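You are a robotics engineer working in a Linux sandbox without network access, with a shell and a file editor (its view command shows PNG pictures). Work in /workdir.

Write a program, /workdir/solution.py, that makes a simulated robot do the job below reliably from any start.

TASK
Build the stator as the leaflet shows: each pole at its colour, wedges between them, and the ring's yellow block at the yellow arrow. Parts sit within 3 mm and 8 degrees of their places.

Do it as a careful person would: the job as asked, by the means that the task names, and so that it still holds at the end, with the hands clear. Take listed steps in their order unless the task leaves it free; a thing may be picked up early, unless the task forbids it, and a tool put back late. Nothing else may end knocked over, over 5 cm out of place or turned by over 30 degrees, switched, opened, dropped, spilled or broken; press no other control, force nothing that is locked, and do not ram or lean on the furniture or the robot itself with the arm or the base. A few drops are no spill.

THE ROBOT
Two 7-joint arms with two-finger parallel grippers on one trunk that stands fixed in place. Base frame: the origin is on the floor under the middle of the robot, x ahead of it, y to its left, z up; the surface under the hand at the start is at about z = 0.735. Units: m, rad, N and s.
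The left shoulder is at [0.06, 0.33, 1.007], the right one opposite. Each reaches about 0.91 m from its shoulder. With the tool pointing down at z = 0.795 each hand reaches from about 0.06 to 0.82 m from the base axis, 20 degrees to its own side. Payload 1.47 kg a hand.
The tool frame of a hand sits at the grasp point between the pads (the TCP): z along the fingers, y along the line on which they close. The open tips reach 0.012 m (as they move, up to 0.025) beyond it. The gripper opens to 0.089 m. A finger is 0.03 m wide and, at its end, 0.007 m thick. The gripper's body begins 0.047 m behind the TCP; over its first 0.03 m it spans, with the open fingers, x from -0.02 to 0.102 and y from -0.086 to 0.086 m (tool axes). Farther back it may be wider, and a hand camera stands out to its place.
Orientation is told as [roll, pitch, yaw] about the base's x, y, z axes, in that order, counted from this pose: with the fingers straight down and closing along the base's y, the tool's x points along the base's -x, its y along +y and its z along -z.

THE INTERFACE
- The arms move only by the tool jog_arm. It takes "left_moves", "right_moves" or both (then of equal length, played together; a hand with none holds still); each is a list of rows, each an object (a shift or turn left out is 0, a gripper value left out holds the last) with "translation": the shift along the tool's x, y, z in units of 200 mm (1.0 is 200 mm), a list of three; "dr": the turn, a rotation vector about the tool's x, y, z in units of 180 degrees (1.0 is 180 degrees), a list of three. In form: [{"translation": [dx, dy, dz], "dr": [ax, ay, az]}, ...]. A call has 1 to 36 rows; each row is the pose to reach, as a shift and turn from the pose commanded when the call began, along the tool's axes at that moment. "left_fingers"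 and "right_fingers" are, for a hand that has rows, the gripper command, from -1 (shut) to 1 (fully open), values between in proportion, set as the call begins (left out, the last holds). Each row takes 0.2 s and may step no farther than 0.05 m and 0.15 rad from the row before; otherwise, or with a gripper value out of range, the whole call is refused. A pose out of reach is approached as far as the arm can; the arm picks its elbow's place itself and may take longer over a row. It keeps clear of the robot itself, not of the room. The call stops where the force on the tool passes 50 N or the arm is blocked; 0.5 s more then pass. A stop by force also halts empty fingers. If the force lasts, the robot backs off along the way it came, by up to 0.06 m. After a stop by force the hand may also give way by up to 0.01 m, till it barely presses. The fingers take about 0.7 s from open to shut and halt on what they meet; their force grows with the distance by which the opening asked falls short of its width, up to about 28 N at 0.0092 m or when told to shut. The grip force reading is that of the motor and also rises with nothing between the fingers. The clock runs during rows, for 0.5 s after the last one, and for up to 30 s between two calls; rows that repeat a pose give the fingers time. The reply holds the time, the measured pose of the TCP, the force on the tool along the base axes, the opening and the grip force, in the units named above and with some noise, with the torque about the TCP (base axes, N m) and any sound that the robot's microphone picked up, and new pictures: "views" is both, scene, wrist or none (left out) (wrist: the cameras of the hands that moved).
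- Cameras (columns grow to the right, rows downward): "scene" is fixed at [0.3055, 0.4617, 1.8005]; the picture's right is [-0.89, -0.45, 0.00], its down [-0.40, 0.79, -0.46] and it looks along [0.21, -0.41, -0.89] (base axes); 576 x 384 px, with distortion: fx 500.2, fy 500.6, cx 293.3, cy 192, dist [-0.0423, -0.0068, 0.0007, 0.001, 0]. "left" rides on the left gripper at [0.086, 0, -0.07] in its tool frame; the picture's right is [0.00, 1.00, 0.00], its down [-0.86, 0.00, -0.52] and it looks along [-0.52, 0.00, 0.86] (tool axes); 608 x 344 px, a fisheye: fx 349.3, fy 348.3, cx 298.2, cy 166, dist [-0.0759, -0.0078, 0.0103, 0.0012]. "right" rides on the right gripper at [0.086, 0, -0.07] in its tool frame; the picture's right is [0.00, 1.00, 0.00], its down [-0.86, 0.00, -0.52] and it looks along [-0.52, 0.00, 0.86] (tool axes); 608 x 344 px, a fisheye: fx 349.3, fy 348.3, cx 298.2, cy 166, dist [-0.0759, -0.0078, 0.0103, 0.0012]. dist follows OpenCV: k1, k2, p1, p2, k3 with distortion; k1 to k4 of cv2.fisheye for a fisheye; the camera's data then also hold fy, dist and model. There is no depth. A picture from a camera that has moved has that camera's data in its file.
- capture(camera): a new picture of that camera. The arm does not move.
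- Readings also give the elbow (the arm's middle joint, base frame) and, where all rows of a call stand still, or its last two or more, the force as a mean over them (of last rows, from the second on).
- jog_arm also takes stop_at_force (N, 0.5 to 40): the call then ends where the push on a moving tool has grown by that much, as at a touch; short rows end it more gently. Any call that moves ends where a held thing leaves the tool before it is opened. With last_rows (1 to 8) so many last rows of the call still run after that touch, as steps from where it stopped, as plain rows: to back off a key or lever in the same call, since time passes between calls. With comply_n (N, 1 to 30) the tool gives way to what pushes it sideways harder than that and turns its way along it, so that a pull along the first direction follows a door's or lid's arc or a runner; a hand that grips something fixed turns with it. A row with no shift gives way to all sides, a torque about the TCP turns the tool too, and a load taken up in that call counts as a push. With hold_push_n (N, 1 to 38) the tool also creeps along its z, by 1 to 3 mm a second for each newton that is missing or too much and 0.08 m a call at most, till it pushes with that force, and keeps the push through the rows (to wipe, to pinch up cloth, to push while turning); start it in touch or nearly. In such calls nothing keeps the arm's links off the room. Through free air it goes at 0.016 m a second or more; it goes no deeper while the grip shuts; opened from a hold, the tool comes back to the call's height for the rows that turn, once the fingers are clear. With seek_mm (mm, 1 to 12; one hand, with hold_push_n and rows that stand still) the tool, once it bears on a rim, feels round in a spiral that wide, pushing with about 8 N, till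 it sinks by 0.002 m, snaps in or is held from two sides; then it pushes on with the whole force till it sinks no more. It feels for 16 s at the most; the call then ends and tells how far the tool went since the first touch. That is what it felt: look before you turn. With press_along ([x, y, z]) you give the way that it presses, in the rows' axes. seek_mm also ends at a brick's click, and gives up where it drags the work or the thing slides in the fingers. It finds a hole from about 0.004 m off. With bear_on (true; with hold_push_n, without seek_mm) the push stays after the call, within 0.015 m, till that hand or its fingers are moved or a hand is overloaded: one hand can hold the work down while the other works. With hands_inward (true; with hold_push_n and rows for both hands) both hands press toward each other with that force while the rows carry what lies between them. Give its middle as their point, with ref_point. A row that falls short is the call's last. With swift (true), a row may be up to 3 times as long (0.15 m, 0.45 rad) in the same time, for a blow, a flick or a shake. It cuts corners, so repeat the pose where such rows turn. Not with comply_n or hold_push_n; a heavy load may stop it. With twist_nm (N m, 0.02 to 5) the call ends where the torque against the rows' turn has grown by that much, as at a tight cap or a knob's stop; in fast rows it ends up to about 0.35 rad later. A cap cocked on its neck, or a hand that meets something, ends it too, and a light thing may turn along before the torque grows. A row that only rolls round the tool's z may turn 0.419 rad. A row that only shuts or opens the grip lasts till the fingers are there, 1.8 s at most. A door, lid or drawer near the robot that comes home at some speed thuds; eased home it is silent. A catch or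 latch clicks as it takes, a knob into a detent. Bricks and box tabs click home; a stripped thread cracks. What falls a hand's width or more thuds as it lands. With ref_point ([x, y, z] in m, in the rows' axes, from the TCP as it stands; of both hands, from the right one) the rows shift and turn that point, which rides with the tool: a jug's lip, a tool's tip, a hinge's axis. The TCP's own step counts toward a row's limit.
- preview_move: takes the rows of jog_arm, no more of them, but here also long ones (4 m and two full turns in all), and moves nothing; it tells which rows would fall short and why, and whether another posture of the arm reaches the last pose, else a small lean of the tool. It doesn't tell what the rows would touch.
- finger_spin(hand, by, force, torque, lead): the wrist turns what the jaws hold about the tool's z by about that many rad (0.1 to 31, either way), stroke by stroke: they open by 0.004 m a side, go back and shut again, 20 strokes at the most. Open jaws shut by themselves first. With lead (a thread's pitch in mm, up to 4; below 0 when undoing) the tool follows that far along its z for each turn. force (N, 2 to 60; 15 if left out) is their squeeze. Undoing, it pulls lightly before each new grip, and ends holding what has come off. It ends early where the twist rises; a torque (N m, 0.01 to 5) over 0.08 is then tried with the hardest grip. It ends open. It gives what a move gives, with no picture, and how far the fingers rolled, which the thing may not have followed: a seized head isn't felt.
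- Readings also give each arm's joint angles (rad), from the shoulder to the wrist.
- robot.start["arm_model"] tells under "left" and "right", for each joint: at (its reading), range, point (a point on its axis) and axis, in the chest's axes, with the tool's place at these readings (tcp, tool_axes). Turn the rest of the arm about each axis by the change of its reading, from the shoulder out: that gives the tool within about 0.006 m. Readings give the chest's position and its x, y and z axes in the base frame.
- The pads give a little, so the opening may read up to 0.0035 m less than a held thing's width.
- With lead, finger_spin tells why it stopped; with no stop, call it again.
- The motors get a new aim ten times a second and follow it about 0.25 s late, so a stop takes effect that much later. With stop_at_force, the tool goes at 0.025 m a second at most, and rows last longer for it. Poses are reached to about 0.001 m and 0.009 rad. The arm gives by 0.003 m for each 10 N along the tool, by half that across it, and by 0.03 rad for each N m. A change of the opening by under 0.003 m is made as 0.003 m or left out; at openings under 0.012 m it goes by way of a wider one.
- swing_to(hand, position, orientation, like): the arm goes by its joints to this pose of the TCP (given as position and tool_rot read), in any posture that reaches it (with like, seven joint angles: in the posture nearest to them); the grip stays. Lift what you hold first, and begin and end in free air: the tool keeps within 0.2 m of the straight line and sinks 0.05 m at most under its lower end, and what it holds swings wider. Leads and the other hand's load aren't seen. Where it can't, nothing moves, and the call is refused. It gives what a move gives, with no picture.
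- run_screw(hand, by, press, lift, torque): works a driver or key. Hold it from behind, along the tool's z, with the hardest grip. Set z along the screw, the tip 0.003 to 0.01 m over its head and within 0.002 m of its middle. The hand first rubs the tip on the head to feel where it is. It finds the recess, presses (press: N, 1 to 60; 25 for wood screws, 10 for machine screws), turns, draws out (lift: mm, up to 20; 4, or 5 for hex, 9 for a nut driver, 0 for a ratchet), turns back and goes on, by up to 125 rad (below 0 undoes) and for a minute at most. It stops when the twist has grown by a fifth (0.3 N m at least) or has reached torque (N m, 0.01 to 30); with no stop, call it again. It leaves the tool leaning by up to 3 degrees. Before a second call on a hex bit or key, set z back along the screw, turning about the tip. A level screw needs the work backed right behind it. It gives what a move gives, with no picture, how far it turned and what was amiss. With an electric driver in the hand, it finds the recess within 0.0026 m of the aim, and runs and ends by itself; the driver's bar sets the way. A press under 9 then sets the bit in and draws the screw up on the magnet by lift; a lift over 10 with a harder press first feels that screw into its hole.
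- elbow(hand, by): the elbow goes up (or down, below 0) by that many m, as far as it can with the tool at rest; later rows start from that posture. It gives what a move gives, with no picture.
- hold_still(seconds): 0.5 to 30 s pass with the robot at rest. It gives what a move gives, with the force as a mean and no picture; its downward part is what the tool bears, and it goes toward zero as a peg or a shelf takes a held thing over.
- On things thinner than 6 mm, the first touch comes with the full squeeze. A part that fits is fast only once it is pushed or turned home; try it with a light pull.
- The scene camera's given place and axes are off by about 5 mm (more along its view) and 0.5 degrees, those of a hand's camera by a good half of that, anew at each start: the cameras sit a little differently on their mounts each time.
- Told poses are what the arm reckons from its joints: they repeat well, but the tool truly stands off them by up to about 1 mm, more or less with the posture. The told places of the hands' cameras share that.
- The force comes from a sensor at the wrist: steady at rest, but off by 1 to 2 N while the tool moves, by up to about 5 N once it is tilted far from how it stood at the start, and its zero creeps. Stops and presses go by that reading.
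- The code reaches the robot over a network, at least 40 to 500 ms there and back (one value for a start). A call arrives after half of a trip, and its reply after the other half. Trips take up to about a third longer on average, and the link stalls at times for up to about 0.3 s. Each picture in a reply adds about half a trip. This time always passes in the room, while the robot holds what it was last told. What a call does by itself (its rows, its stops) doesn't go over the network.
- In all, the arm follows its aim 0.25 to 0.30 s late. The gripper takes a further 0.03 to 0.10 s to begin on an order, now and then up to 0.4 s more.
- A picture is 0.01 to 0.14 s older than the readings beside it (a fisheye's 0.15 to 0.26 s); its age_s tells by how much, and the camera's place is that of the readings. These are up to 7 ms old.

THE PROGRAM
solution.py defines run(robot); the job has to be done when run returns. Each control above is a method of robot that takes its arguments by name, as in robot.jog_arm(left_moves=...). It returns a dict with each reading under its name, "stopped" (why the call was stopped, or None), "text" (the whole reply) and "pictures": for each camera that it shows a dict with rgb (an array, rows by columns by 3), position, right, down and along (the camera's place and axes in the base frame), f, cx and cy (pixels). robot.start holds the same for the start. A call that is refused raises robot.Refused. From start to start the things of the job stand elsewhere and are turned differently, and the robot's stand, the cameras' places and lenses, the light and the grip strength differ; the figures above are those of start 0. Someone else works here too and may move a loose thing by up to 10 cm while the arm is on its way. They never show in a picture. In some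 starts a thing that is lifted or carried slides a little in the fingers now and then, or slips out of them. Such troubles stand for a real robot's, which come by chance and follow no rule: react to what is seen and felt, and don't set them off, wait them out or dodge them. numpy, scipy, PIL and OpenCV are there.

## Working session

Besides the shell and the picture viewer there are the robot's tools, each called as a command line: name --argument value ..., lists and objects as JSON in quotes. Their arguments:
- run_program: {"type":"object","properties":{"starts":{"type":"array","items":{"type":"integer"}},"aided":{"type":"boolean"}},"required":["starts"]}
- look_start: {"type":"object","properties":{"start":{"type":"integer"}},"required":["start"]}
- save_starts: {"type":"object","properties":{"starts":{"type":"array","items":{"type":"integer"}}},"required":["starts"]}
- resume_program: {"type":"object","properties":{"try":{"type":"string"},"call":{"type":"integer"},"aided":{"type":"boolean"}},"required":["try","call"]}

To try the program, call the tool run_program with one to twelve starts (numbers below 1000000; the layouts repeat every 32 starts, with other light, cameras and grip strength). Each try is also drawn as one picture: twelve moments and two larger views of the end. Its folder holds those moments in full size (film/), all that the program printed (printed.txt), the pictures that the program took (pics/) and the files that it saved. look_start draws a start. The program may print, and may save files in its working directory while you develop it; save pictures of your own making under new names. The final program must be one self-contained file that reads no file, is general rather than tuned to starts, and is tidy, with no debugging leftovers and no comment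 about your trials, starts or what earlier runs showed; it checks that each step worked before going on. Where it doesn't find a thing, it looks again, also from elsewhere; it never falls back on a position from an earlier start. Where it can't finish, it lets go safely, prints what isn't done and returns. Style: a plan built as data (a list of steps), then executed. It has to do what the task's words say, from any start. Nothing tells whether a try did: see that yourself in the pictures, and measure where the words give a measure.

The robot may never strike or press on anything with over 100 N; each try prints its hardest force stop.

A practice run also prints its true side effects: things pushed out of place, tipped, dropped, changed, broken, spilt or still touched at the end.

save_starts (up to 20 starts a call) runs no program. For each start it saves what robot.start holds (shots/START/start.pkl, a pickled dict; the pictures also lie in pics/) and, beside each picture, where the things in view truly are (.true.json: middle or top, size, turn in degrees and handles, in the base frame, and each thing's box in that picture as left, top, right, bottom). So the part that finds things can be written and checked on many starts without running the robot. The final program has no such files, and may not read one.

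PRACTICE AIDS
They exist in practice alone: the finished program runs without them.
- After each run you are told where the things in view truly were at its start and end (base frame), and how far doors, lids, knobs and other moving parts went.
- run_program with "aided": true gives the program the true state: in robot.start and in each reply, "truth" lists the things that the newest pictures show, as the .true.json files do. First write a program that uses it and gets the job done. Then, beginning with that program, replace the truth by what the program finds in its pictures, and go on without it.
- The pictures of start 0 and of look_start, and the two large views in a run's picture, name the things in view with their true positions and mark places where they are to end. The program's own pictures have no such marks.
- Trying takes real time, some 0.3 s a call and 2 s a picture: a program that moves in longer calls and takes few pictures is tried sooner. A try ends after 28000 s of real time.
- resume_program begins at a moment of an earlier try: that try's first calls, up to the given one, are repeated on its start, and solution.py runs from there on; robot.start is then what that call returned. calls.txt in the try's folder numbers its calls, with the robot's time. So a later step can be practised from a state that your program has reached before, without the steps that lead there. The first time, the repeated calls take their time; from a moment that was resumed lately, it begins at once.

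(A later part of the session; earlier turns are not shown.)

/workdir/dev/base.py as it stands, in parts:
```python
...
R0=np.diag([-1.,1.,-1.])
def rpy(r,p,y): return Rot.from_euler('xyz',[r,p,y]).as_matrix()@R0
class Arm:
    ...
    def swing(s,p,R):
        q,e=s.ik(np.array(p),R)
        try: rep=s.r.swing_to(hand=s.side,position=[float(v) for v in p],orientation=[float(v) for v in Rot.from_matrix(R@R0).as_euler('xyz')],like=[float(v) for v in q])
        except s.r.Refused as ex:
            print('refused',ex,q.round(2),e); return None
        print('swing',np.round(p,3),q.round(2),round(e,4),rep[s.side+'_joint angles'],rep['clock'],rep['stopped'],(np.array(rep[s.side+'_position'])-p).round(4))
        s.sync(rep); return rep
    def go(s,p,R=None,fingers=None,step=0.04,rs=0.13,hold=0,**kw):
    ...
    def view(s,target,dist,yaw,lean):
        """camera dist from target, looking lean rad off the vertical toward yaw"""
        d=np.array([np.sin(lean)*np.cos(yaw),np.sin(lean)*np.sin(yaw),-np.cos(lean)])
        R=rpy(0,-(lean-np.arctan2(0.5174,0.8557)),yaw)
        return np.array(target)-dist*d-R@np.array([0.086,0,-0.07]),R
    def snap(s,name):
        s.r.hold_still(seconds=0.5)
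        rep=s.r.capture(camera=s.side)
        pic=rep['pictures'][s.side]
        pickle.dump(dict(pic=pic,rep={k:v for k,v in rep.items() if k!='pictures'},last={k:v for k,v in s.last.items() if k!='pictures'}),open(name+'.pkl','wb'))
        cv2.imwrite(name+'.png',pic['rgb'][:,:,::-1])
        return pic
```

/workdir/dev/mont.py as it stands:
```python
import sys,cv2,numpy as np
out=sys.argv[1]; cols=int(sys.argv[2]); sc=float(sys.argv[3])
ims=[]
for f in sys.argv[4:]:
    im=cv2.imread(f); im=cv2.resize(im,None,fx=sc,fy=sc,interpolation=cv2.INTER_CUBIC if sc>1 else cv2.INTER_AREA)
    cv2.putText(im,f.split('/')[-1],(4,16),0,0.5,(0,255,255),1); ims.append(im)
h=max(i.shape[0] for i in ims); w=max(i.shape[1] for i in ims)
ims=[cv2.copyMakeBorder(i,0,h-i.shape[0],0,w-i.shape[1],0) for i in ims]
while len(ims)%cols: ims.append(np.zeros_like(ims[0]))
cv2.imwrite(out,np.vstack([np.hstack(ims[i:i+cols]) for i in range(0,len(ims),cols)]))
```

run_program --starts '[0]'

```text
start 0: the program ran to its end; ended at 173 s after 135 calls; force stops 0; side effects: none; picture: runs/005_start0/film.png
truly, at the start (base frame, m): red wound pole middle [0.518, 0.215, 0.784], turned -90.0 degrees; green slot wedge middle [0.487, -0.1, 0.78], turned -90.0 degrees; white wound pole middle [0.607, 0.292, 0.784], turned 0.0 degrees; green slot wedge middle [0.487, -0.162, 0.78], turned -90.0 degrees; blue wound pole middle [0.515, 0.29, 0.784], turned 90.0 degrees; green slot wedge middle [0.487, -0.224, 0.78], turned -90.0 degrees; red wound pole middle [0.698, 0.215, 0.784], turned -90.0 degrees; green slot wedge middle [0.552, -0.1, 0.78], turned -90.0 degrees; white wound pole middle [0.698, 0.307, 0.784], turned -157.0 degrees; green slot wedge middle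 [0.552, -0.162, 0.78], turned -90.0 degrees; blue wound pole middle [0.622, 0.22, 0.784], turned 143.0 degrees; green slot wedge middle [0.552, -0.224, 0.78], turned -90.0 degrees; connection ring middle [0.672, -0.165, 0.767], turned -90.0 degrees; stator yoke middle [0.602, 0.05, 0.775], turned -90.0 degrees; stator kit board middle [0.602, 0.05, 0.757], turned -90.0 degrees
truly, at the end (base frame, m): red wound pole middle [0.518, 0.215, 0.784], turned -90.0 degrees; green slot wedge middle [0.487, -0.1, 0.78], turned -90.0 degrees; white wound pole middle [0.607, 0.292, 0.784], turned 0.0 degrees; green slot wedge middle [0.487, -0.162, 0.78], turned -90.0 degrees; blue wound pole middle [0.515, 0.29, 0.784], turned 90.0 degrees; green slot wedge middle [0.487, -0.224, 0.78], turned -90.0 degrees; red wound pole middle [0.698, 0.215, 0.784], turned -90.0 degrees; green slot wedge middle [0.552, -0.1, 0.78], turned -90.0 degrees; white wound pole middle [0.698, 0.307, 0.784], turned -157.0 degrees; green slot wedge middle [0.552, -0.162, 0.78], turned -90.0 degrees; blue wound pole middle [0.622, 0.22, 0.784], turned 143.0 degrees; green slot wedge middle [0.552, -0.224, 0.78], turned -90.0 degrees; connection ring middle [0.672, -0.165, 0.767], turned -90.0 degrees
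6  0.09  0.    2.3   0.    0.75 -0.42] 0.0 [0.424, 0.093, -0.063, 2.3, 0.005, 0.745, -0.428] 134.2 None [ 0.0004 -0.0002  0.0002]
swing [ 0.487 -0.163  0.852] [ 0.46  0.2   0.    2.14 -0.27  0.93 -0.93] 0.0 [0.459, 0.197, 0.003, 2.14, -0.276, 0.934, -0.932] 137.5 None [ 0.0004  0.0002 -0.0003]
swing [ 0.497 -0.172  0.85 ] [ 0.35  0.15  0.    2.23  0.    0.77 -2.01] 0.0 [0.271, 0.148, 0.079, 2.224, -0.017, 0.771, -1.997] 141.4 None [ 0.0005 -0.0001  0.0004]
swing [ 0.481 -0.161  0.859] [ 0.41  0.    0.    2.45 -0.28  0.51 -2.32] 0.0 [0.298, 0.0, 0.117, 2.447, -0.284, 0.508, -2.32] 144.3 None [-0.0007 -0.0001  0.0002]
swing [ 0.666 -0.163  0.854] [ 0.27  0.65 -0.    1.46  0.    1.04 -2.52] 0.0 [0.234, 0.648, 0.047, 1.461, -0.031, 1.037, -2.508] 148.0 None [-0.0001 -0.0001 -0.0001]
swing [ 0.672 -0.163  0.845] [ 0.27  0.68 -0.    1.43  0.    1.03 -1.31] 0.0 [0.253, 0.681, 0.017, 1.429, -0.01, 1.031, -1.297] 151.9 None [ 0.0004  0.0003 -0.0003]
swing [ 0.667 -0.168  0.845] [ 0.25  0.58 -0.    1.62  0.04  0.83 -0.3 ] 0.0 [0.26, 0.581, -0.01, 1.623, 0.051, 0.833, -0.302] 155.7 None [ 0.0006 -0.0004  0.0004]
swing [ 0.65  -0.152  0.841] [ 0.36  0.49  0.    1.83 -0.49  0.64  1.25] 0.0 [0.36, 0.492, -0.003, 1.831, -0.482, 0.628, 1.244] 160.0 None [0.0002 0.0001 0.0008]
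swing [ 0.672 -0.176  0.828] [ 0.15  0.66 -0.    1.55  0.41  0.92  1.47] 0.0 [0.157, 0.66, -0.007, 1.548, 0.417, 0.923, 1.47] 163.7 None [-0.0001 -0.0002  0.0003]
swing [ 0.671 -0.167  0.845] [ 0.26  0.67 -0.    1.44 -0.    1.03  2.36] 0.0 [0.257, 0.672, 0.007, 1.442, -0.009, 1.028, 2.358] 167.2 None [ 0.0002 -0.0002  0.0006]
swing [ 0.4  -0.45  1.05] [-0.34 -0.4   0.    2.2   0.    1.35 -0.34] 0.0 [-0.321, -0.407, -0.017, 2.201, -0.003, 1.344, -0.337] 172.9 None [ 0.     -0.0006  0.    ]
clock: 172.9
left_position: [0.4, 0.4999, 1.05]
left_tool_rot: [-0.002, -0.001, 3.14]
left_contact_force: [0.2, 0.2, 0.4]
left_ft_torque: [-0.03, 0.02, 0.01]
left_opening: 0.0888
left_gripper_force: 0.0
left_joint angles: [-0.449, -0.335, -0.012, 2.14, -0.007, 1.337, -0.461]
left_elbow: [0.0181, 0.3099, 1.3011]
right_position: [0.4, -0.4506, 1.05]
right_tool_rot: [-0.002, 0.006, 3.142]
right_contact_force: [0.4, 0.5, 0.3]
right_ft_torque: [-0.06, 0.06, -0.01]
right_opening: 0.0888
right_gripper_force: 0.0
right_joint angles: [-0.321, -0.407, -0.017, 2.201, -0.003, 1.344, -0.337]
right_elbow: [-0.0042, -0.31, 1.297]
chest position: [-0.0001, 0.0, 1.007]
chest axes: [[1.0, 0.0, 0.0], [0.0, 1.0, 0.0], [0.0, 0.0, 1.0]]
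```

```bash
cd /workdir; grep -c refused runs/005_start0/printed.txt; cat > dev/crop.py <<'E'
import sys,cv2,numpy as np
# crop.py out cols scale x0 y0 w h files
out=sys.argv[1]; cols=int(sys.argv[2]); sc=float(sys.argv[3]); x,y,w,h=map(int,sys.argv[4:8])
ims=[]
for f in sys.argv[8:]:
    im=cv2.imread(f)[y:y+h,x:x+w]; im=(255*(im/255.)**0.75).astype(np.uint8); im=cv2.resize(im,None,fx=sc,fy=sc,interpolation=cv2.INTER_CUBIC)
    cv2.putText(im,f.split('/')[-1],(4,16),0,0.5,(0,255,255),1); ims.append(im)
while len(ims)%cols: ims.append(np.zeros_like(ims[0]))
cv2.imwrite(out,np.vstack([np.hstack(ims[i:i+cols]) for i in range(0,len(ims),cols)]))
E
f=runs/005_start0; python3 dev/mont.py view/a.png 3 1.05 $f/Lpole?.png; python3 dev/mont.py view/b.png 3 1.05 $f/Lyoke[0-8].png
```

```text
1
```

View /workdir/view/a.png

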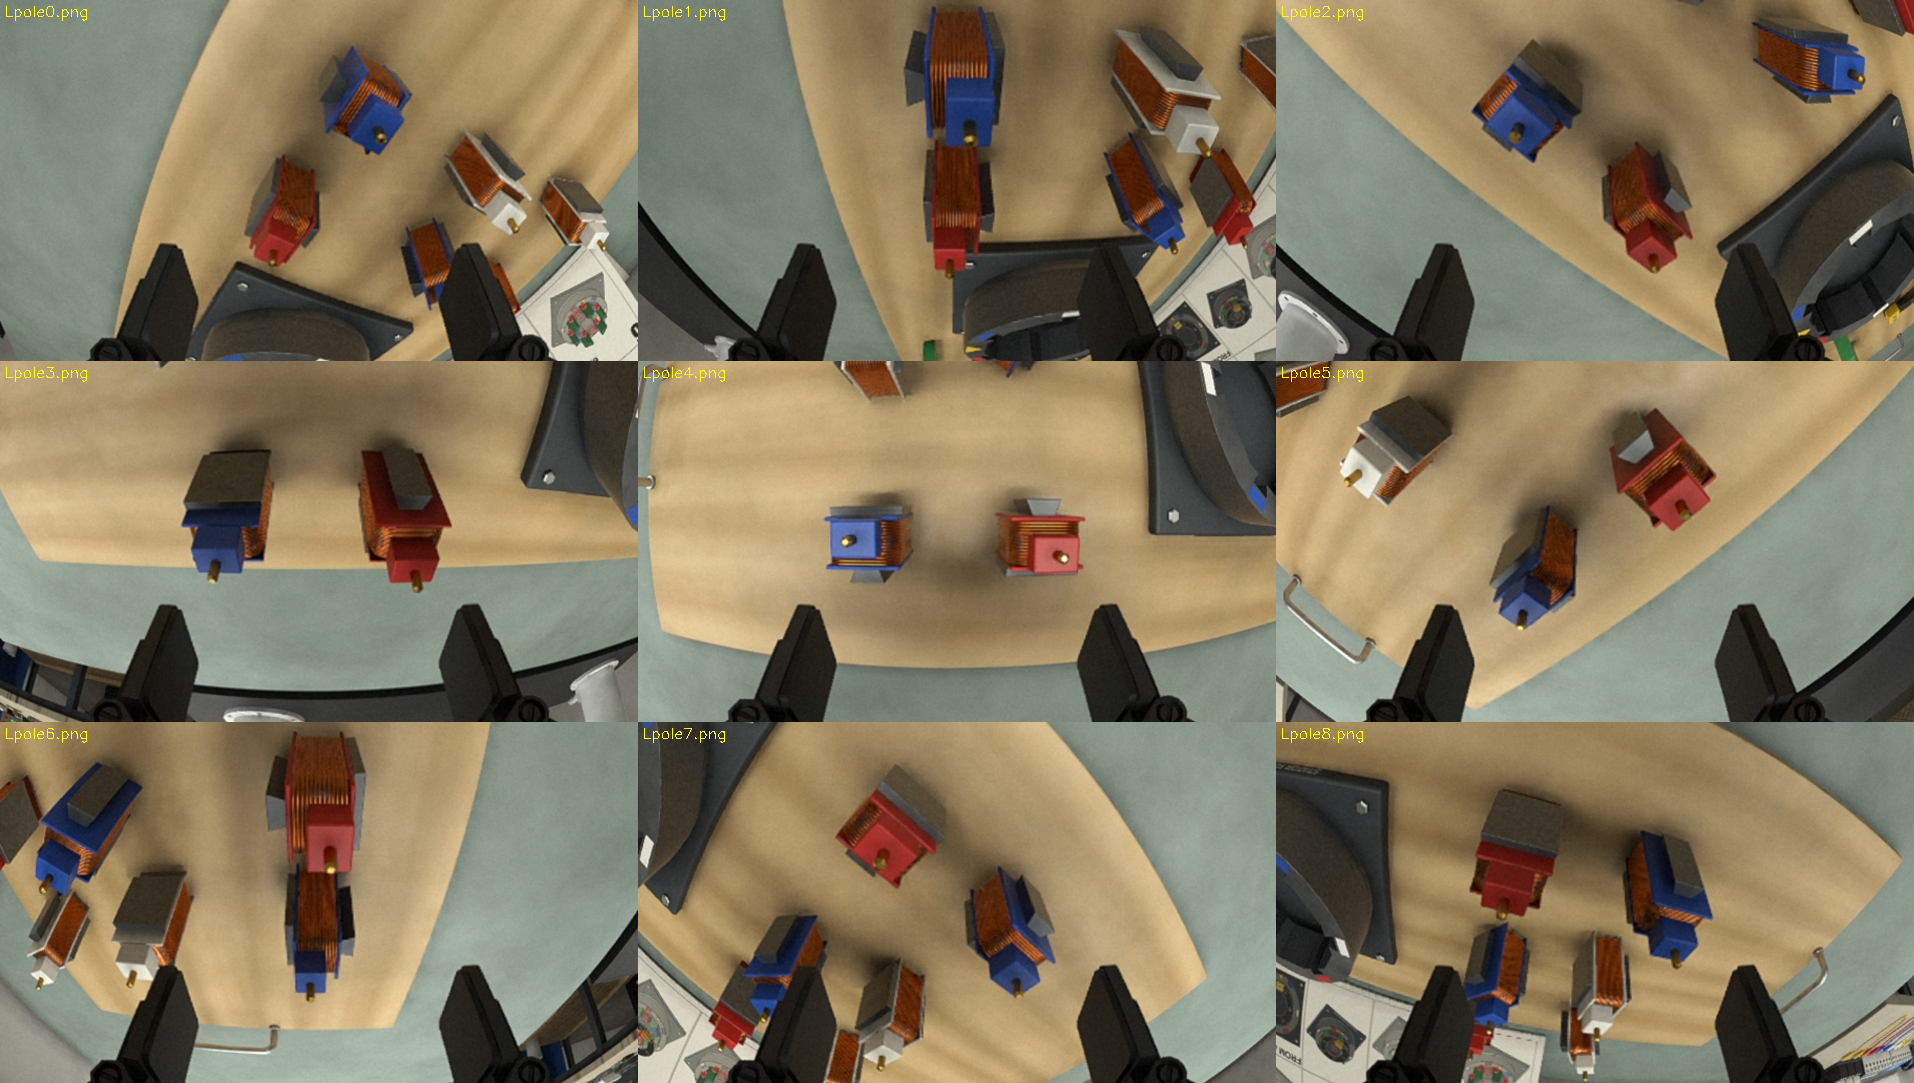

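View /workdir/view/b.png

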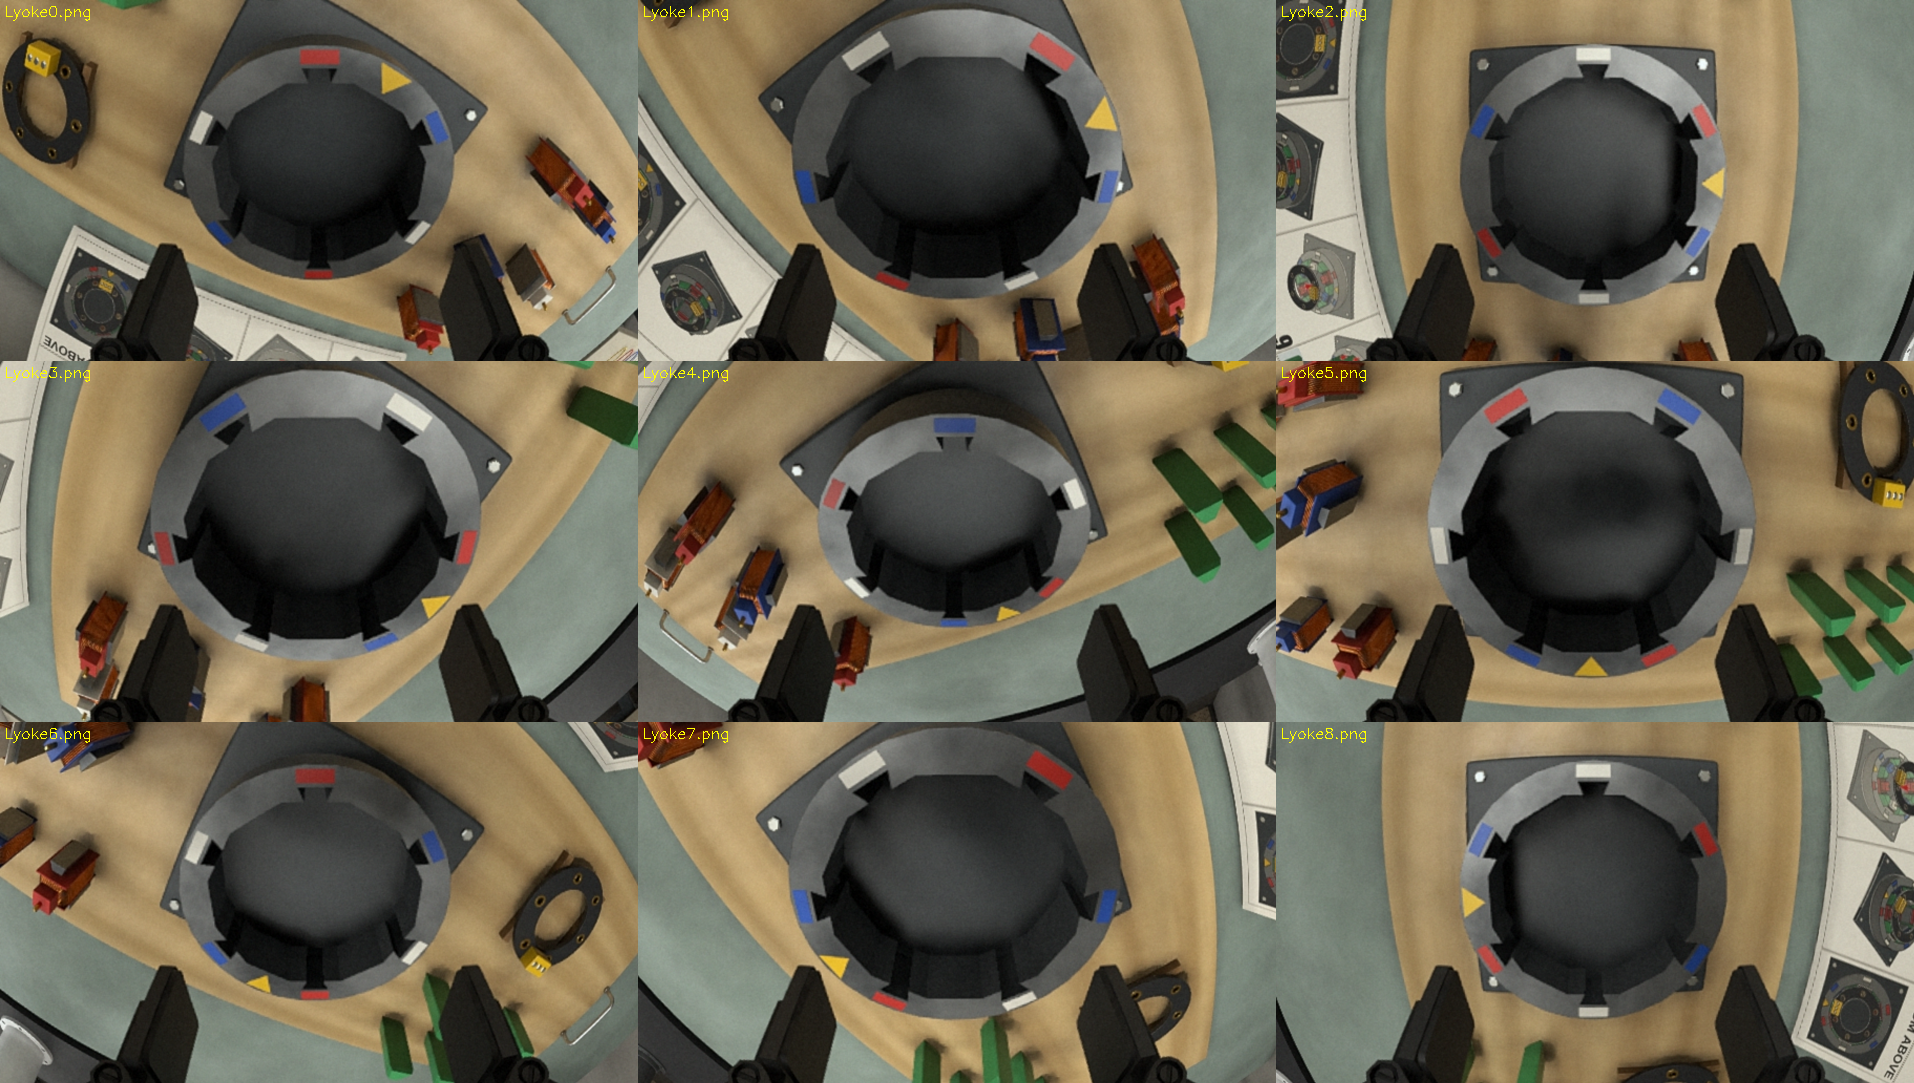

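```bash
cd /workdir; grep refused runs/005_start0/printed.txt; cat > dev/geo.py <<'E'
import numpy as np, cv2, pickle
from scipy.spatial.transform import Rotation as Rot
class Cam:
    def __init__(s,pic,corr=None):
        s.pic=pic; s.rgb=pic['rgb']
        R=np.array([pic['right'],pic['down'],pic['along']],float).T
        u,_,vt=np.linalg.svd(R); s.R0=u@vt; s.p0=np.array(pic['position'],float)
        s.f=np.array([pic['f'],pic['fy']]); s.c=np.array([pic['cx'],pic['cy']]); s.k=np.array(pic['dist'])
        s.set(np.zeros(6) if corr is None else corr)
    def set(s,c):
        s.p=s.p0+s.R0@c[:3]; s.R=s.R0@Rot.from_rotvec(c[3:6]).as_matrix()
    def proj(s,P):
        q=(np.asarray(P)-s.p)@s.R
        r=np.hypot(q[...,0],q[...,1])+1e-12; t=np.arctan2(r,q[...,2]); t2=t*t; k=s.k
        td=t*(1+t2*(k[0]+t2*(k[1]+t2*(k[2]+t2*k[3]))))
        return q[...,:2]*(td/r)[...,None]*s.f+s.c
    def ray(s,uv):
        m=(np.asarray(uv,float)-s.c)/s.f; td=np.linalg.norm(m,axis=-1)+1e-12; t=td.copy(); k=s.k
        for _ in range(12):
            t2=t*t; t=td/(1+t2*(k[0]+t2*(k[1]+t2*(k[2]+t2*k[3]))))
        d=np.concatenate([m*(np.sin(t)/td)[...,None],np.cos(t)[...,None]],-1)
        return d@s.R.T
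    def onz(s,uv,z):
        d=s.ray(uv); return s.p+d*((z-s.p[2])/d[...,2])[...,None]
    def plane(s,o,ex,ey,half,res):
        g=np.arange(-half[0],half[0]+1e-9,res); h=np.arange(half[1],-half[1]-1e-9,-res)
        X,Y=np.meshgrid(g,h); P=np.array(o)+X[...,None]*np.array(ex)+Y[...,None]*np.array(ey)
        uv=s.proj(P).astype(np.float32)
        return cv2.remap(s.rgb,uv[...,0],uv[...,1],cv2.INTER_CUBIC)
def load(f,corr=None):
    d=pickle.load(open(f,'rb')); c=Cam(d['pic'],corr); c.d=d; return c
def grid(im,half,res,step=0.01):
    im=im.copy()
    for k in range(-30,31):
        x=int(round((k*step+half[0])/res)); y=int(round((half[1]-k*step)/res))
        if 0<=x<im.shape[1]:
            im[::4,x]=(0,255,255); cv2.putText(im,str(int(round(k*step*1000))),(x+2,10),0,0.35,(0,255,255),1)
        if 0<=y<im.shape[0]:
            im[y,::4]=(0,255,255); cv2.putText(im,str(int(round(k*step*1000))),(0,y-2),0,0.35,(0,255,255),1)
    return im
E
cat > dev/calib0.py <<'E'
import sys; sys.path.insert(0,'/workdir/dev')
from geo import *
from scipy.optimize import least_squares
import glob
# tag centroids by colour, then bundle adjust
C=np.array([0.602,0.05])
def tags(c):
    im=c.rgb.astype(np.float32); out=[]
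    for k,ang in enumerate(range(30,360,60)):
        a=np.radians(ang); o=np.r_[C+0.074*np.array([np.cos(a),np.sin(a)]),0.803]
        res=0.0002; half=(0.016,0.012)
        ex=np.array([-np.sin(a),np.cos(a),0]); ey=np.array([np.cos(a),np.sin(a),0])
        p=c.plane(o,ex,ey,half,res).astype(np.float32)
        r,g,b=p[...,0],p[...,1],p[...,2]
        f=[r-(g+b)/2-2*np.abs(g-b),np.minimum(np.minimum(r,g),b)-2*np.abs(r-b),b-(r+g)/2][[0,1,2,0,1,2][k]]
        f=cv2.GaussianBlur(f,(0,0),1); hi=np.percentile(f,92); lo=np.percentile(f,45)
        m=(f>(hi+lo)/2).astype(np.uint8); n,l,st,ce=cv2.connectedComponentsWithStats(m)
        j=1+np.argmax(st[1:,4]); A=st[j,4]*res*res*1e6
        P=o+(ce[j][0]*res-half[0])*ex+(half[1]-ce[j][1]*res)*ey
        out.append((k,c.proj(P),A,st[j,2:4]*res*1e3))
    return out
corrs={}
for side in 'LR':
    cams=[load(f) for f in sorted(glob.glob(f'/workdir/runs/005_start0/{side}yoke?.pkl'))]
    T=[tags(c) for c in cams]
    print(np.round([[t[2] for t in tt] for tt in T])); print(np.median([t[3] for tt in T for t in tt],0))
    med=np.median([t[2] for tt in T for t in tt])
    def f(x):
        r=[]
        for c,tt in zip(cams,T):
            c.set(x[:6])
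            for k,uv,A,_ in tt:
                if abs(A/med-1)>0.12: continue
                a=np.radians(30+60*k)+x[9]
                r+=list(c.proj(np.array([x[6]+x[10]*np.cos(a),x[7]+x[10]*np.sin(a),x[8]]))-uv)
        return np.r_[r,(x[8]-0.803)*10]
    r=least_squares(f,np.r_[np.zeros(6),C,0.803,0,0.074],loss='soft_l1',f_scale=0.5,x_scale=0.001)
    print(side,r.x.round(5),np.std(r.fun),np.median(np.abs(r.fun))); print(np.sqrt(np.diag(np.linalg.inv(r.jac.T@r.jac))).round(5)*0.5)
    corrs[side]=r.x
pickle.dump(corrs,open('/workdir/dev/corr0.pkl','wb'))
E
python3 dev/calib0.py
```

```text
refused it found no way there; nothing moved [0.6  1.17 0.   0.4  0.01 1.68 0.08] 0.018487095702518185
[[132. 136. 126. 126. 238. 169.]
 [130. 138. 126. 128. 135. 163.]
 [129. 189. 125. 124. 318. 126.]
 [130. 377. 127. 130. 338. 125.]
 [126. 325. 131. 134. 151. 129.]
 [123. 349. 126. 130. 370. 123.]
 [128. 341. 130. 134. 145. 124.]
 [128. 176. 151. 133. 138. 130.]
 [127. 312. 123. 128. 141. 129.]
 [132. 134. 125. 130. 144. 131.]]
[18.4  7.6]
L [-2.3500e-03 -2.8600e-03 -2.1200e-03 -5.0000e-04  1.3600e-03 -3.4700e-03
  6.0110e-01  5.0460e-02  8.0361e-01  4.2900e-03  7.0660e-02] 0.20234224988192648 0.14314263433098517
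[4.200e-04 3.900e-04 1.220e-03 1.670e-03 2.195e-03 5.415e-03 5.000e-05
 5.000e-05 3.700e-04 5.695e-03 4.550e-04]
[[147. 151. 140. 145. 155. 140.]
 [152. 151. 145. 149. 156. 144.]
 [141. 331. 135. 143. 148. 142.]
 [147. 233. 147. 153. 156. 148.]
 [144. 313. 143. 151. 155. 142.]
 [140. 150. 142. 148. 221. 140.]
 [147. 148. 144. 149. 290. 142.]
 [142. 150. 139. 140. 283. 140.]
 [148. 151. 141. 142. 151. 145.]]
[19.6  8. ]
R [-3.8000e-04 -3.0600e-03  9.0200e-03  2.4800e-03  4.1000e-04 -2.2100e-03
  6.0263e-01  5.0980e-02  8.0252e-01  9.0000e-04  7.0970e-02] 0.23077674549045285 0.13650147733534368
[3.900e-04 3.600e-04 1.040e-03 1.535e-03 2.155e-03 5.240e-03 5.000e-05
 5.000e-05 3.800e-04 5.580e-03 4.100e-04]
```

```bash
cd /workdir; cat > dev/r1.py <<'E'
import sys; sys.path.insert(0,'/workdir/dev')
from geo import *
import glob
co=pickle.load(open('/workdir/dev/corr0.pkl','rb')); x=co['L']
cams=[load(f,x[:6]) for f in sorted(glob.glob(f'/workdir/runs/005_start0/Lyoke?.pkl'))]
half=(0.09,0.09); res=0.0002
ca,sa=np.cos(x[9]),np.sin(x[9])
ims=[c.plane(x[6:9],[ca,sa,0],[-sa,ca,0],half,res) for c in cams]
m=np.median(np.array(ims),0); m=(255*(m/255)**0.7).astype(np.uint8)
# sector average
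half2=(0.045,0.02); res2=0.0001; S=[]
for c in cams:
    for k in range(6):
        a=np.radians(30+60*k)+x[9]; er=np.array([np.cos(a),np.sin(a),0])
        if (x[6:9]+0.06*er-c.p)@er<0.02: continue
        S.append(c.plane(x[6:9]+0.06*er,[er[1],-er[0],0],er,half2,res2))
s=np.mean(S,0); s=np.clip(255*(s/160)**0.8,0,255).astype(np.uint8)
s=grid(s,half2,res2,0.005)
cv2.imwrite('/workdir/view/a.png',np.vstack([grid(m,half,res),s])[:,:,::-1])
E
python3 dev/r1.py
```

```text
(no output)
```

View /workdir/view/a.png

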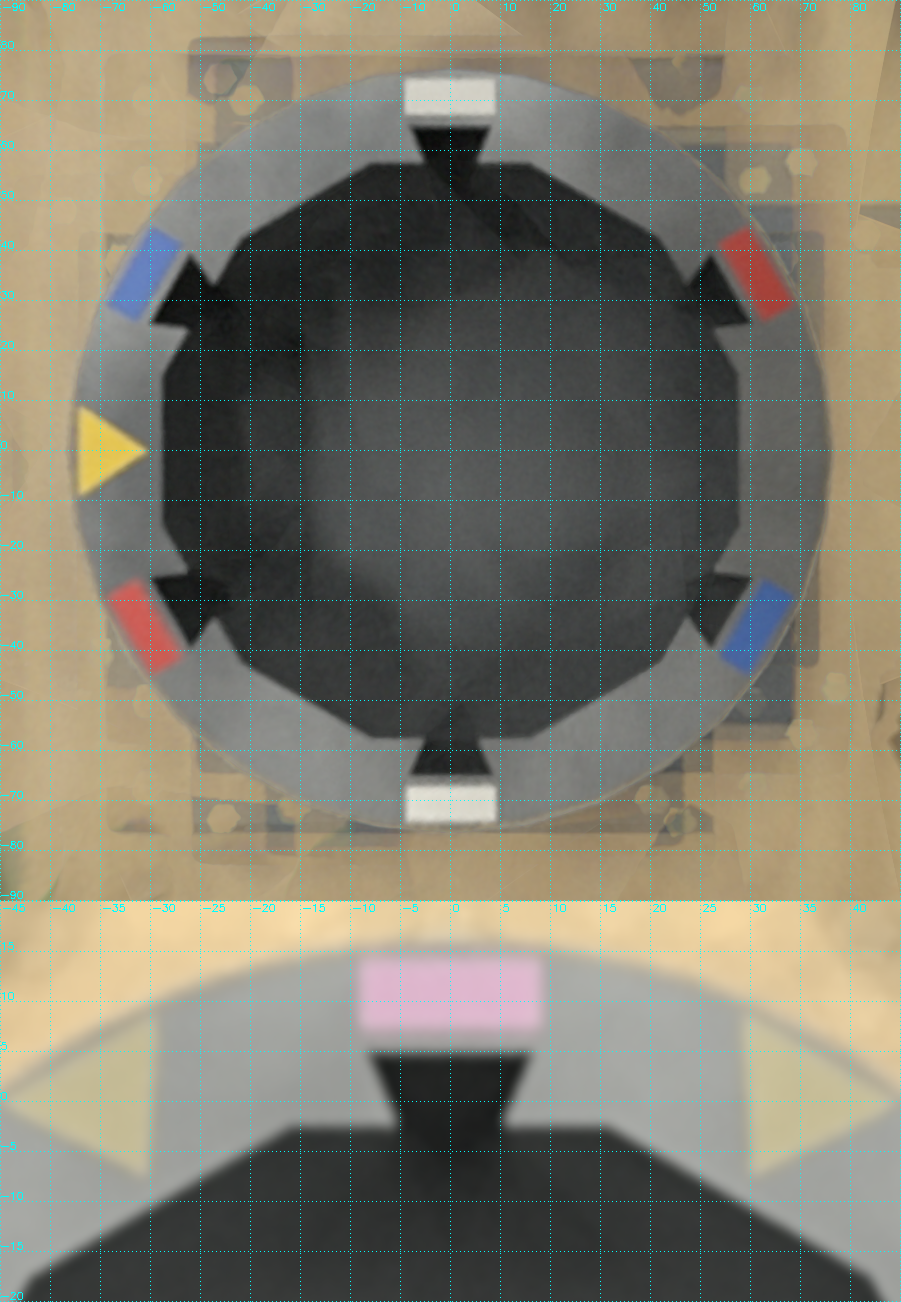

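```bash
cd /workdir; cat > dev/r2.py <<'E'
import sys; sys.path.insert(0,'/workdir/dev')
from geo import *
import glob
co=pickle.load(open('/workdir/dev/corr0.pkl','rb')); x=co['L']
cams=[load(f,x[:6]) for f in sorted(glob.glob(f'/workdir/runs/005_start0/Lpole?.pkl'))]
o=np.array([0.518-0.0002,0.215+0.0004,0.747]); 
half=(0.025,0.045); res=0.00012
X,Y,Z=np.eye(3)
def g(c,o,ex,ey,half=half):
    im=c.plane(o,ex,ey,half,res); im=(255*(im/255)**0.65).astype(np.uint8); return grid(im,half,res,0.005)
r1=[g(cams[6],o+[0,-0.0165,0.04],X,Z),g(cams[6],o+[0,-0.009,0.04],X,Z),g(cams[3],o+[0.009,0,0.04],Y,Z),g(cams[8],o+[-0.0165,0,0.04],Y,Z)]
h2=(0.025,0.025)
r2=[g(cams[4],o+[0,0,z],X,Y,h2) for z in (0.066,0.053,0.045)]+[g(cams[6],o+[0,0,0.066],X,Y,h2)]
cv2.imwrite('/workdir/view/a.png',np.vstack([np.hstack(r1),np.hstack(r2)])[:,:,::-1])
E
python3 dev/r2.py
```

```text
(no output)
```

View /workdir/view/a.png

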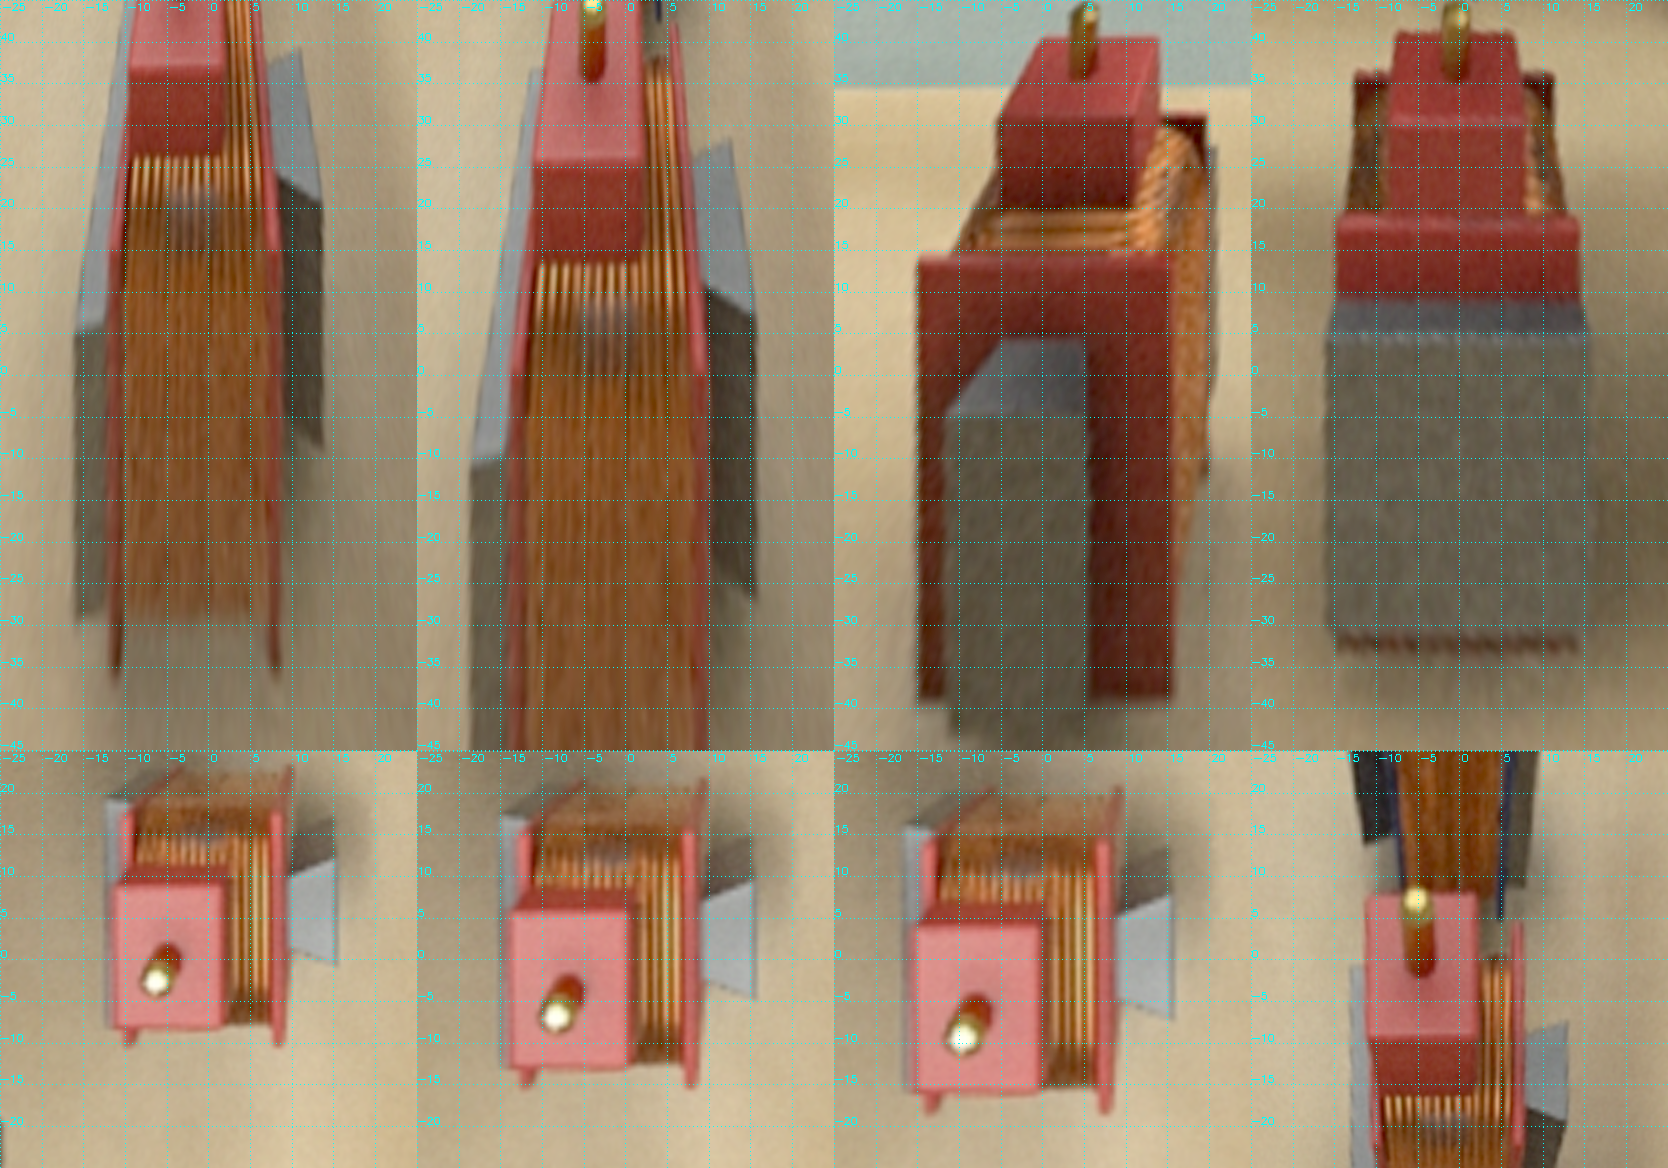

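```bash
cd /workdir; cat > dev/r3.py <<'E'
import sys; sys.path.insert(0,'/workdir/dev')
from geo import *
import glob
co=pickle.load(open('/workdir/dev/corr0.pkl','rb')); x=co['R']
cams=[load(f,x[:6]) for f in sorted(glob.glob(f'/workdir/runs/005_start0/Rwedge?.pkl'))]
o=np.array([0.487+0.0006,-0.162+0.001,0.747]); 
half=(0.02,0.045); res=0.00012
X,Y,Z=np.eye(3)
def g(c,o,ex,ey,half=half,res=res,st=0.005):
    im=c.plane(o,ex,ey,half,res); im=(255*(im/255)**0.65).astype(np.uint8); return grid(im,half,res,st)
r1=[g(cams[3],o+[0.008,0,0.035],Y,Z),g(cams[8],o+[-0.008,0,0.035],Y,Z),g(cams[1],o+[0,-0.01,0.035],X,Z)]
h2=(0.02,0.02)
r2=[g(cams[4],o+[0,0,0.0655],X,Y,h2),g(cams[3],o+[0,0,0.0655],X,Y,h2),g(cams[6],o+[0,0,0.0655],X,Y,h2)]
A=np.vstack([np.hstack(r1),np.hstack(r2)])
cams=[load(f,x[:6]) for f in sorted(glob.glob(f'/workdir/runs/005_start0/Rring?.pkl'))]
o=np.array([0.672+0.0006,-0.165+0.001,0.763])
B=np.vstack([g(cams[i],o,X,Y,(0.065,0.065),0.00024,0.01) for i in (3,4)])
B=cv2.copyMakeBorder(B,0,A.shape[0]-B.shape[0],0,0,0)
cv2.imwrite('/workdir/view/a.png',np.hstack([A,B])[:,:,::-1])
E
python3 dev/r3.py
```

```text
(no output)
```

View /workdir/view/a.png

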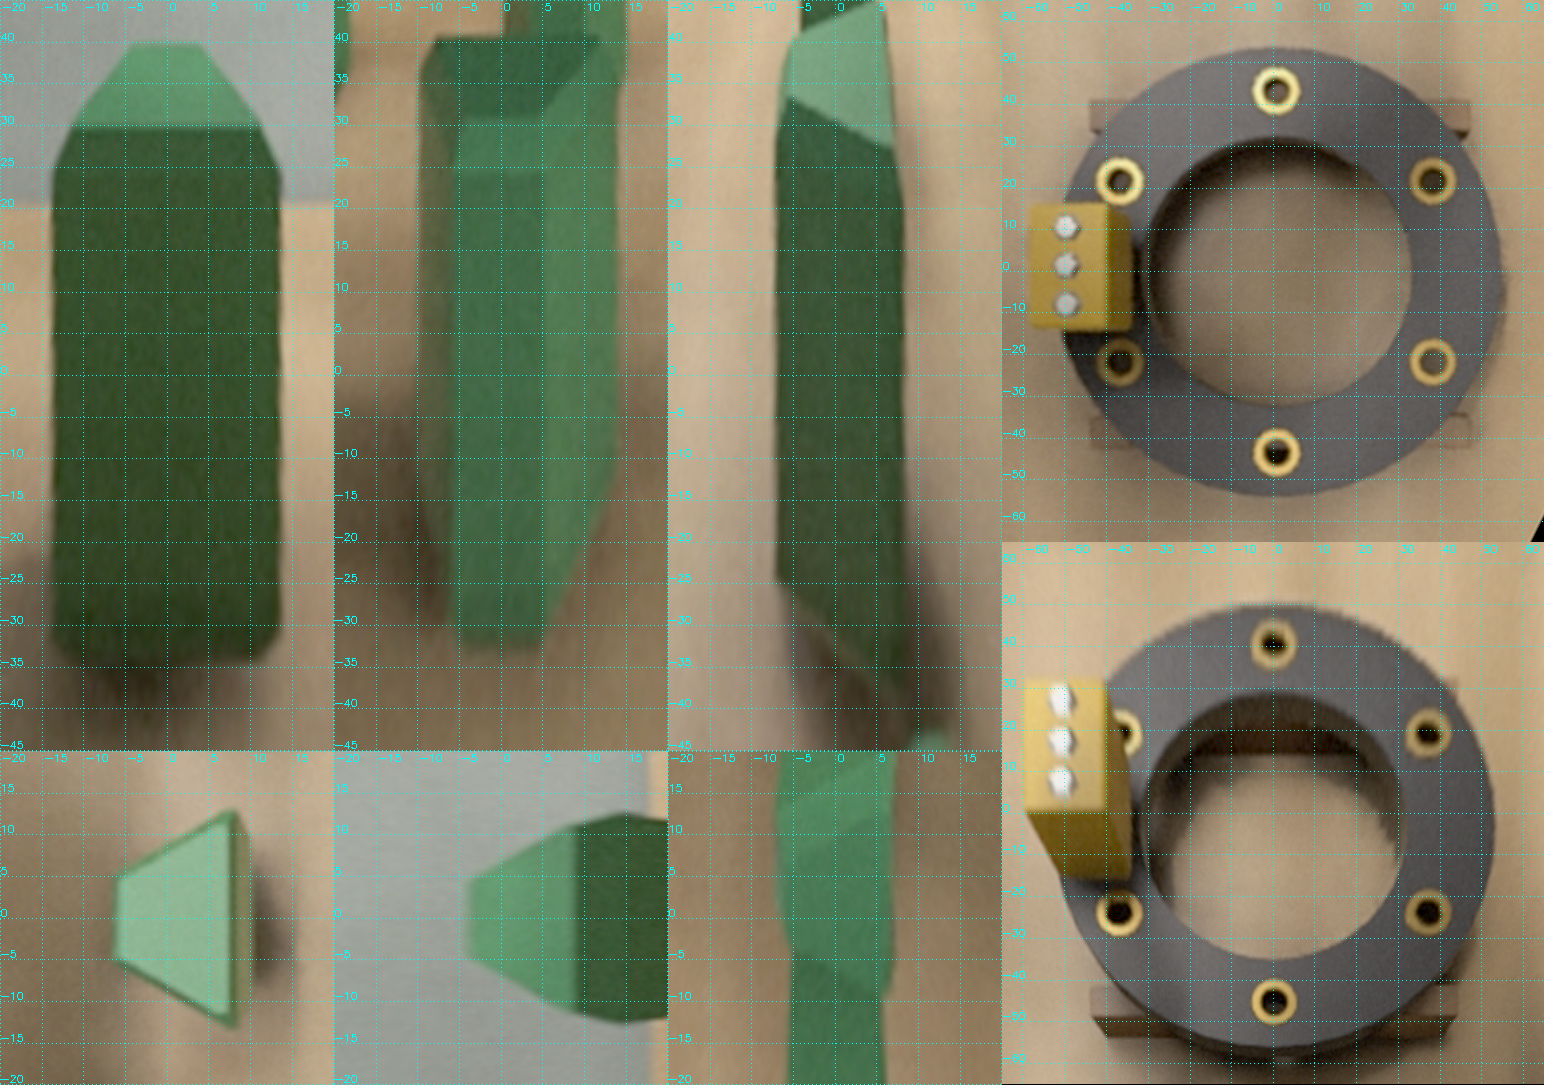

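```bash
cd /workdir; python3 - <<'E'
import json,pickle,numpy as np
from collections import Counter
L=[]
for i in range(32):
    th={}
    for c in ['scene','left','right']:
        for t in json.load(open(f'shots/{i}/pics/000_{c}.true.json'))['things']:
            th[(t['name'],tuple(t['centre']))]=t
    r=[t for t in th.values() if 'ring' in t['name']][0]
    P=np.array([t['centre'][:2] for t in th.values() if 'pole' in t['name']])
    d=np.linalg.norm(P[:,None]-P[None],axis=2)+np.eye(len(P))
    L.append((round(r['centre'][0]-0.07,3),round(r['centre'][1]+0.215,3)))
    print(i,L[-1],r['yaw'],len(P),d.min().round(3),end=' | ')
print(); print(Counter(L))
E
cat > dev/base2.py <<'E'
def run(robot):
    L=Arm(robot,'left'); Rr=Arm(robot,'right')
    D=np.radians
    def tips(w): return 0.012+np.sqrt(0.055**2-(w/2-0.0089)**2)-0.04204
    def cmd(w): return w/0.0888*2-1
    Rr.swing([0.4,-0.45,1.05],rpy(0,0,np.pi))
    L.swing([0.45,0.3,0.95],rpy(0,0,np.pi))
    for w in [0.0888,0.06,0.04,0.03,0.02,0.0]:
        r=L.go(L.p,fingers=cmd(w),hold=3); print(w,r['left_opening'],r['left_gripper_force'],r['clock']); L.snap(f'Lfing{int(w*1000):02d}')
    # small steps
    p0=L.p.copy()
    for d in [(0.0005,0,0),(0.001,0,0),(0.0005,0,0),(0,0,0),(0,0.0005,0),(0,0.001,0),(0,0,0),(0,0,-0.01),(0,0,-0.05),(0,0,0)]:
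        r=L.go(p0+d); print(d,((np.array(r['left_position'])-p0)*1000).round(1),r['left_tool_rot'],r['left_contact_force'])
    L.go([0.513,0.215,0.88],fingers=cmd(0.04)); L.snap('Lpre')
    r=L.go([0.513,0.215,0.747+0.0555+0.025],stop_at_force=5); print(r['text']); L.snap('Lat')
    r=L.go(L.p,fingers=-1,hold=3); print(r['text']); L.snap('Lshut')
    r=L.go(L.p+[0,0,0.12]); print(r['text']); L.snap('Lup'); print(robot.hold_still(seconds=1)['text'])
    L.go([0.42,0.05,1.05]); L.snap('Lup2')
    foot=L.p+[0,0,-0.05]
    k=0
    for yaw,dist,lean in [(90,.19,90),(90,.19,110),(60,.19,100),(120,.2,95)]:
        p,R=Rr.view(foot,dist,D(yaw),D(lean))
        # camera above the tool
        Q=Rot.from_rotvec(np.pi*(R@np.array([-0.5174,0,0.8557]))).as_matrix()
        cam=p+R@np.array([0.086,0,-0.07])
        for n,(pp,RR) in enumerate([(p,R),(cam-Q@R@np.array([0.086,0,-0.07]),Q@R)]):
            if n==0 and Rr.swing(pp,RR): Rr.snap(f'Rheld{k}')
        k+=1
    Rr.swing([0.4,-0.45,1.05],rpy(0,0,np.pi))
    L.go([0.513,0.215,0.95]); L.go([0.513,0.215,0.747+0.0555+0.025+0.004]); r=L.go(L.p+[0,0,-0.008],stop_at_force=4); print(r['text'])
    L.go(L.p,fingers=cmd(0.04),hold=2); L.go(L.p+[0,0,0.1])
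E
cat dev/base.py dev/base2.py > solution.py
```

```text
0 (0.602, 0.05) -90.0 6 0.074 | 1 (0.652, 0.0) -90.0 6 0.069 | 2 (0.602, -0.05) -90.0 6 0.075 | 3 (0.602, -0.05) -90.0 6 0.065 | 4 (0.652, -0.05) -90.0 6 0.073 | 5 (0.602, -0.1) -90.0 6 0.067 | 6 (0.702, -0.1) -90.0 6 0.058 | 7 (0.652, 0.1) -90.0 6 0.075 | 8 (0.602, 0.0) -90.0 6 0.061 | 9 (0.652, 0.1) -90.0 6 0.077 | 10 (0.602, 0.0) -90.0 6 0.06 | 11 (0.652, 0.1) -90.0 6 0.075 | 12 (0.602, 0.0) -90.0 6 0.075 | 13 (0.652, 0.1) -90.0 6 0.059 | 14 (0.602, 0.0) -90.0 6 0.06 | 15 (0.652, 0.0) -90.0 6 0.069 | 16 (0.702, -0.05) -90.0 6 0.075 | 17 (0.602, 0.0) -90.0 6 0.054 | 18 (0.702, -0.05) -90.0 6 0.075 | 19 (0.652, 0.0) -90.0 6 0.063 | 20 (0.652, 0.0) -90.0 6 0.073 | 21 (0.602, -0.05) -90.0 6 0.058 | 22 (0.652, 0.1) -90.0 6 0.068 | 23 (0.652, -0.1) -90.0 6 0.072 | 24 (0.602, 0.0) -90.0 6 0.059 | 25 (0.652, 0.05) -90.0 6 0.075 | 26 (0.602, 0.0) -90.0 6 0.075 | 27 (0.602, -0.05) -90.0 6 0.063 | 28 (0.652, -0.05) -90.0 6 0.057 | 29 (0.702, -0.05) -90.0 6 0.074 | 30 (0.702, -0.05) -90.0 6 0.077 | 31 (0.602, 0.0) -90.0 6 0.074 | 
Counter({(0.602, 0.0): 8, (0.652, 0.1): 5, (0.652, 0.0): 4, (0.602, -0.05): 4, (0.702, -0.05): 4, (0.652, -0.05): 2, (0.602, 0.05): 1, (0.602, -0.1): 1, (0.702, -0.1): 1, (0.652, -0.1): 1, (0.652, 0.05): 1})
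```

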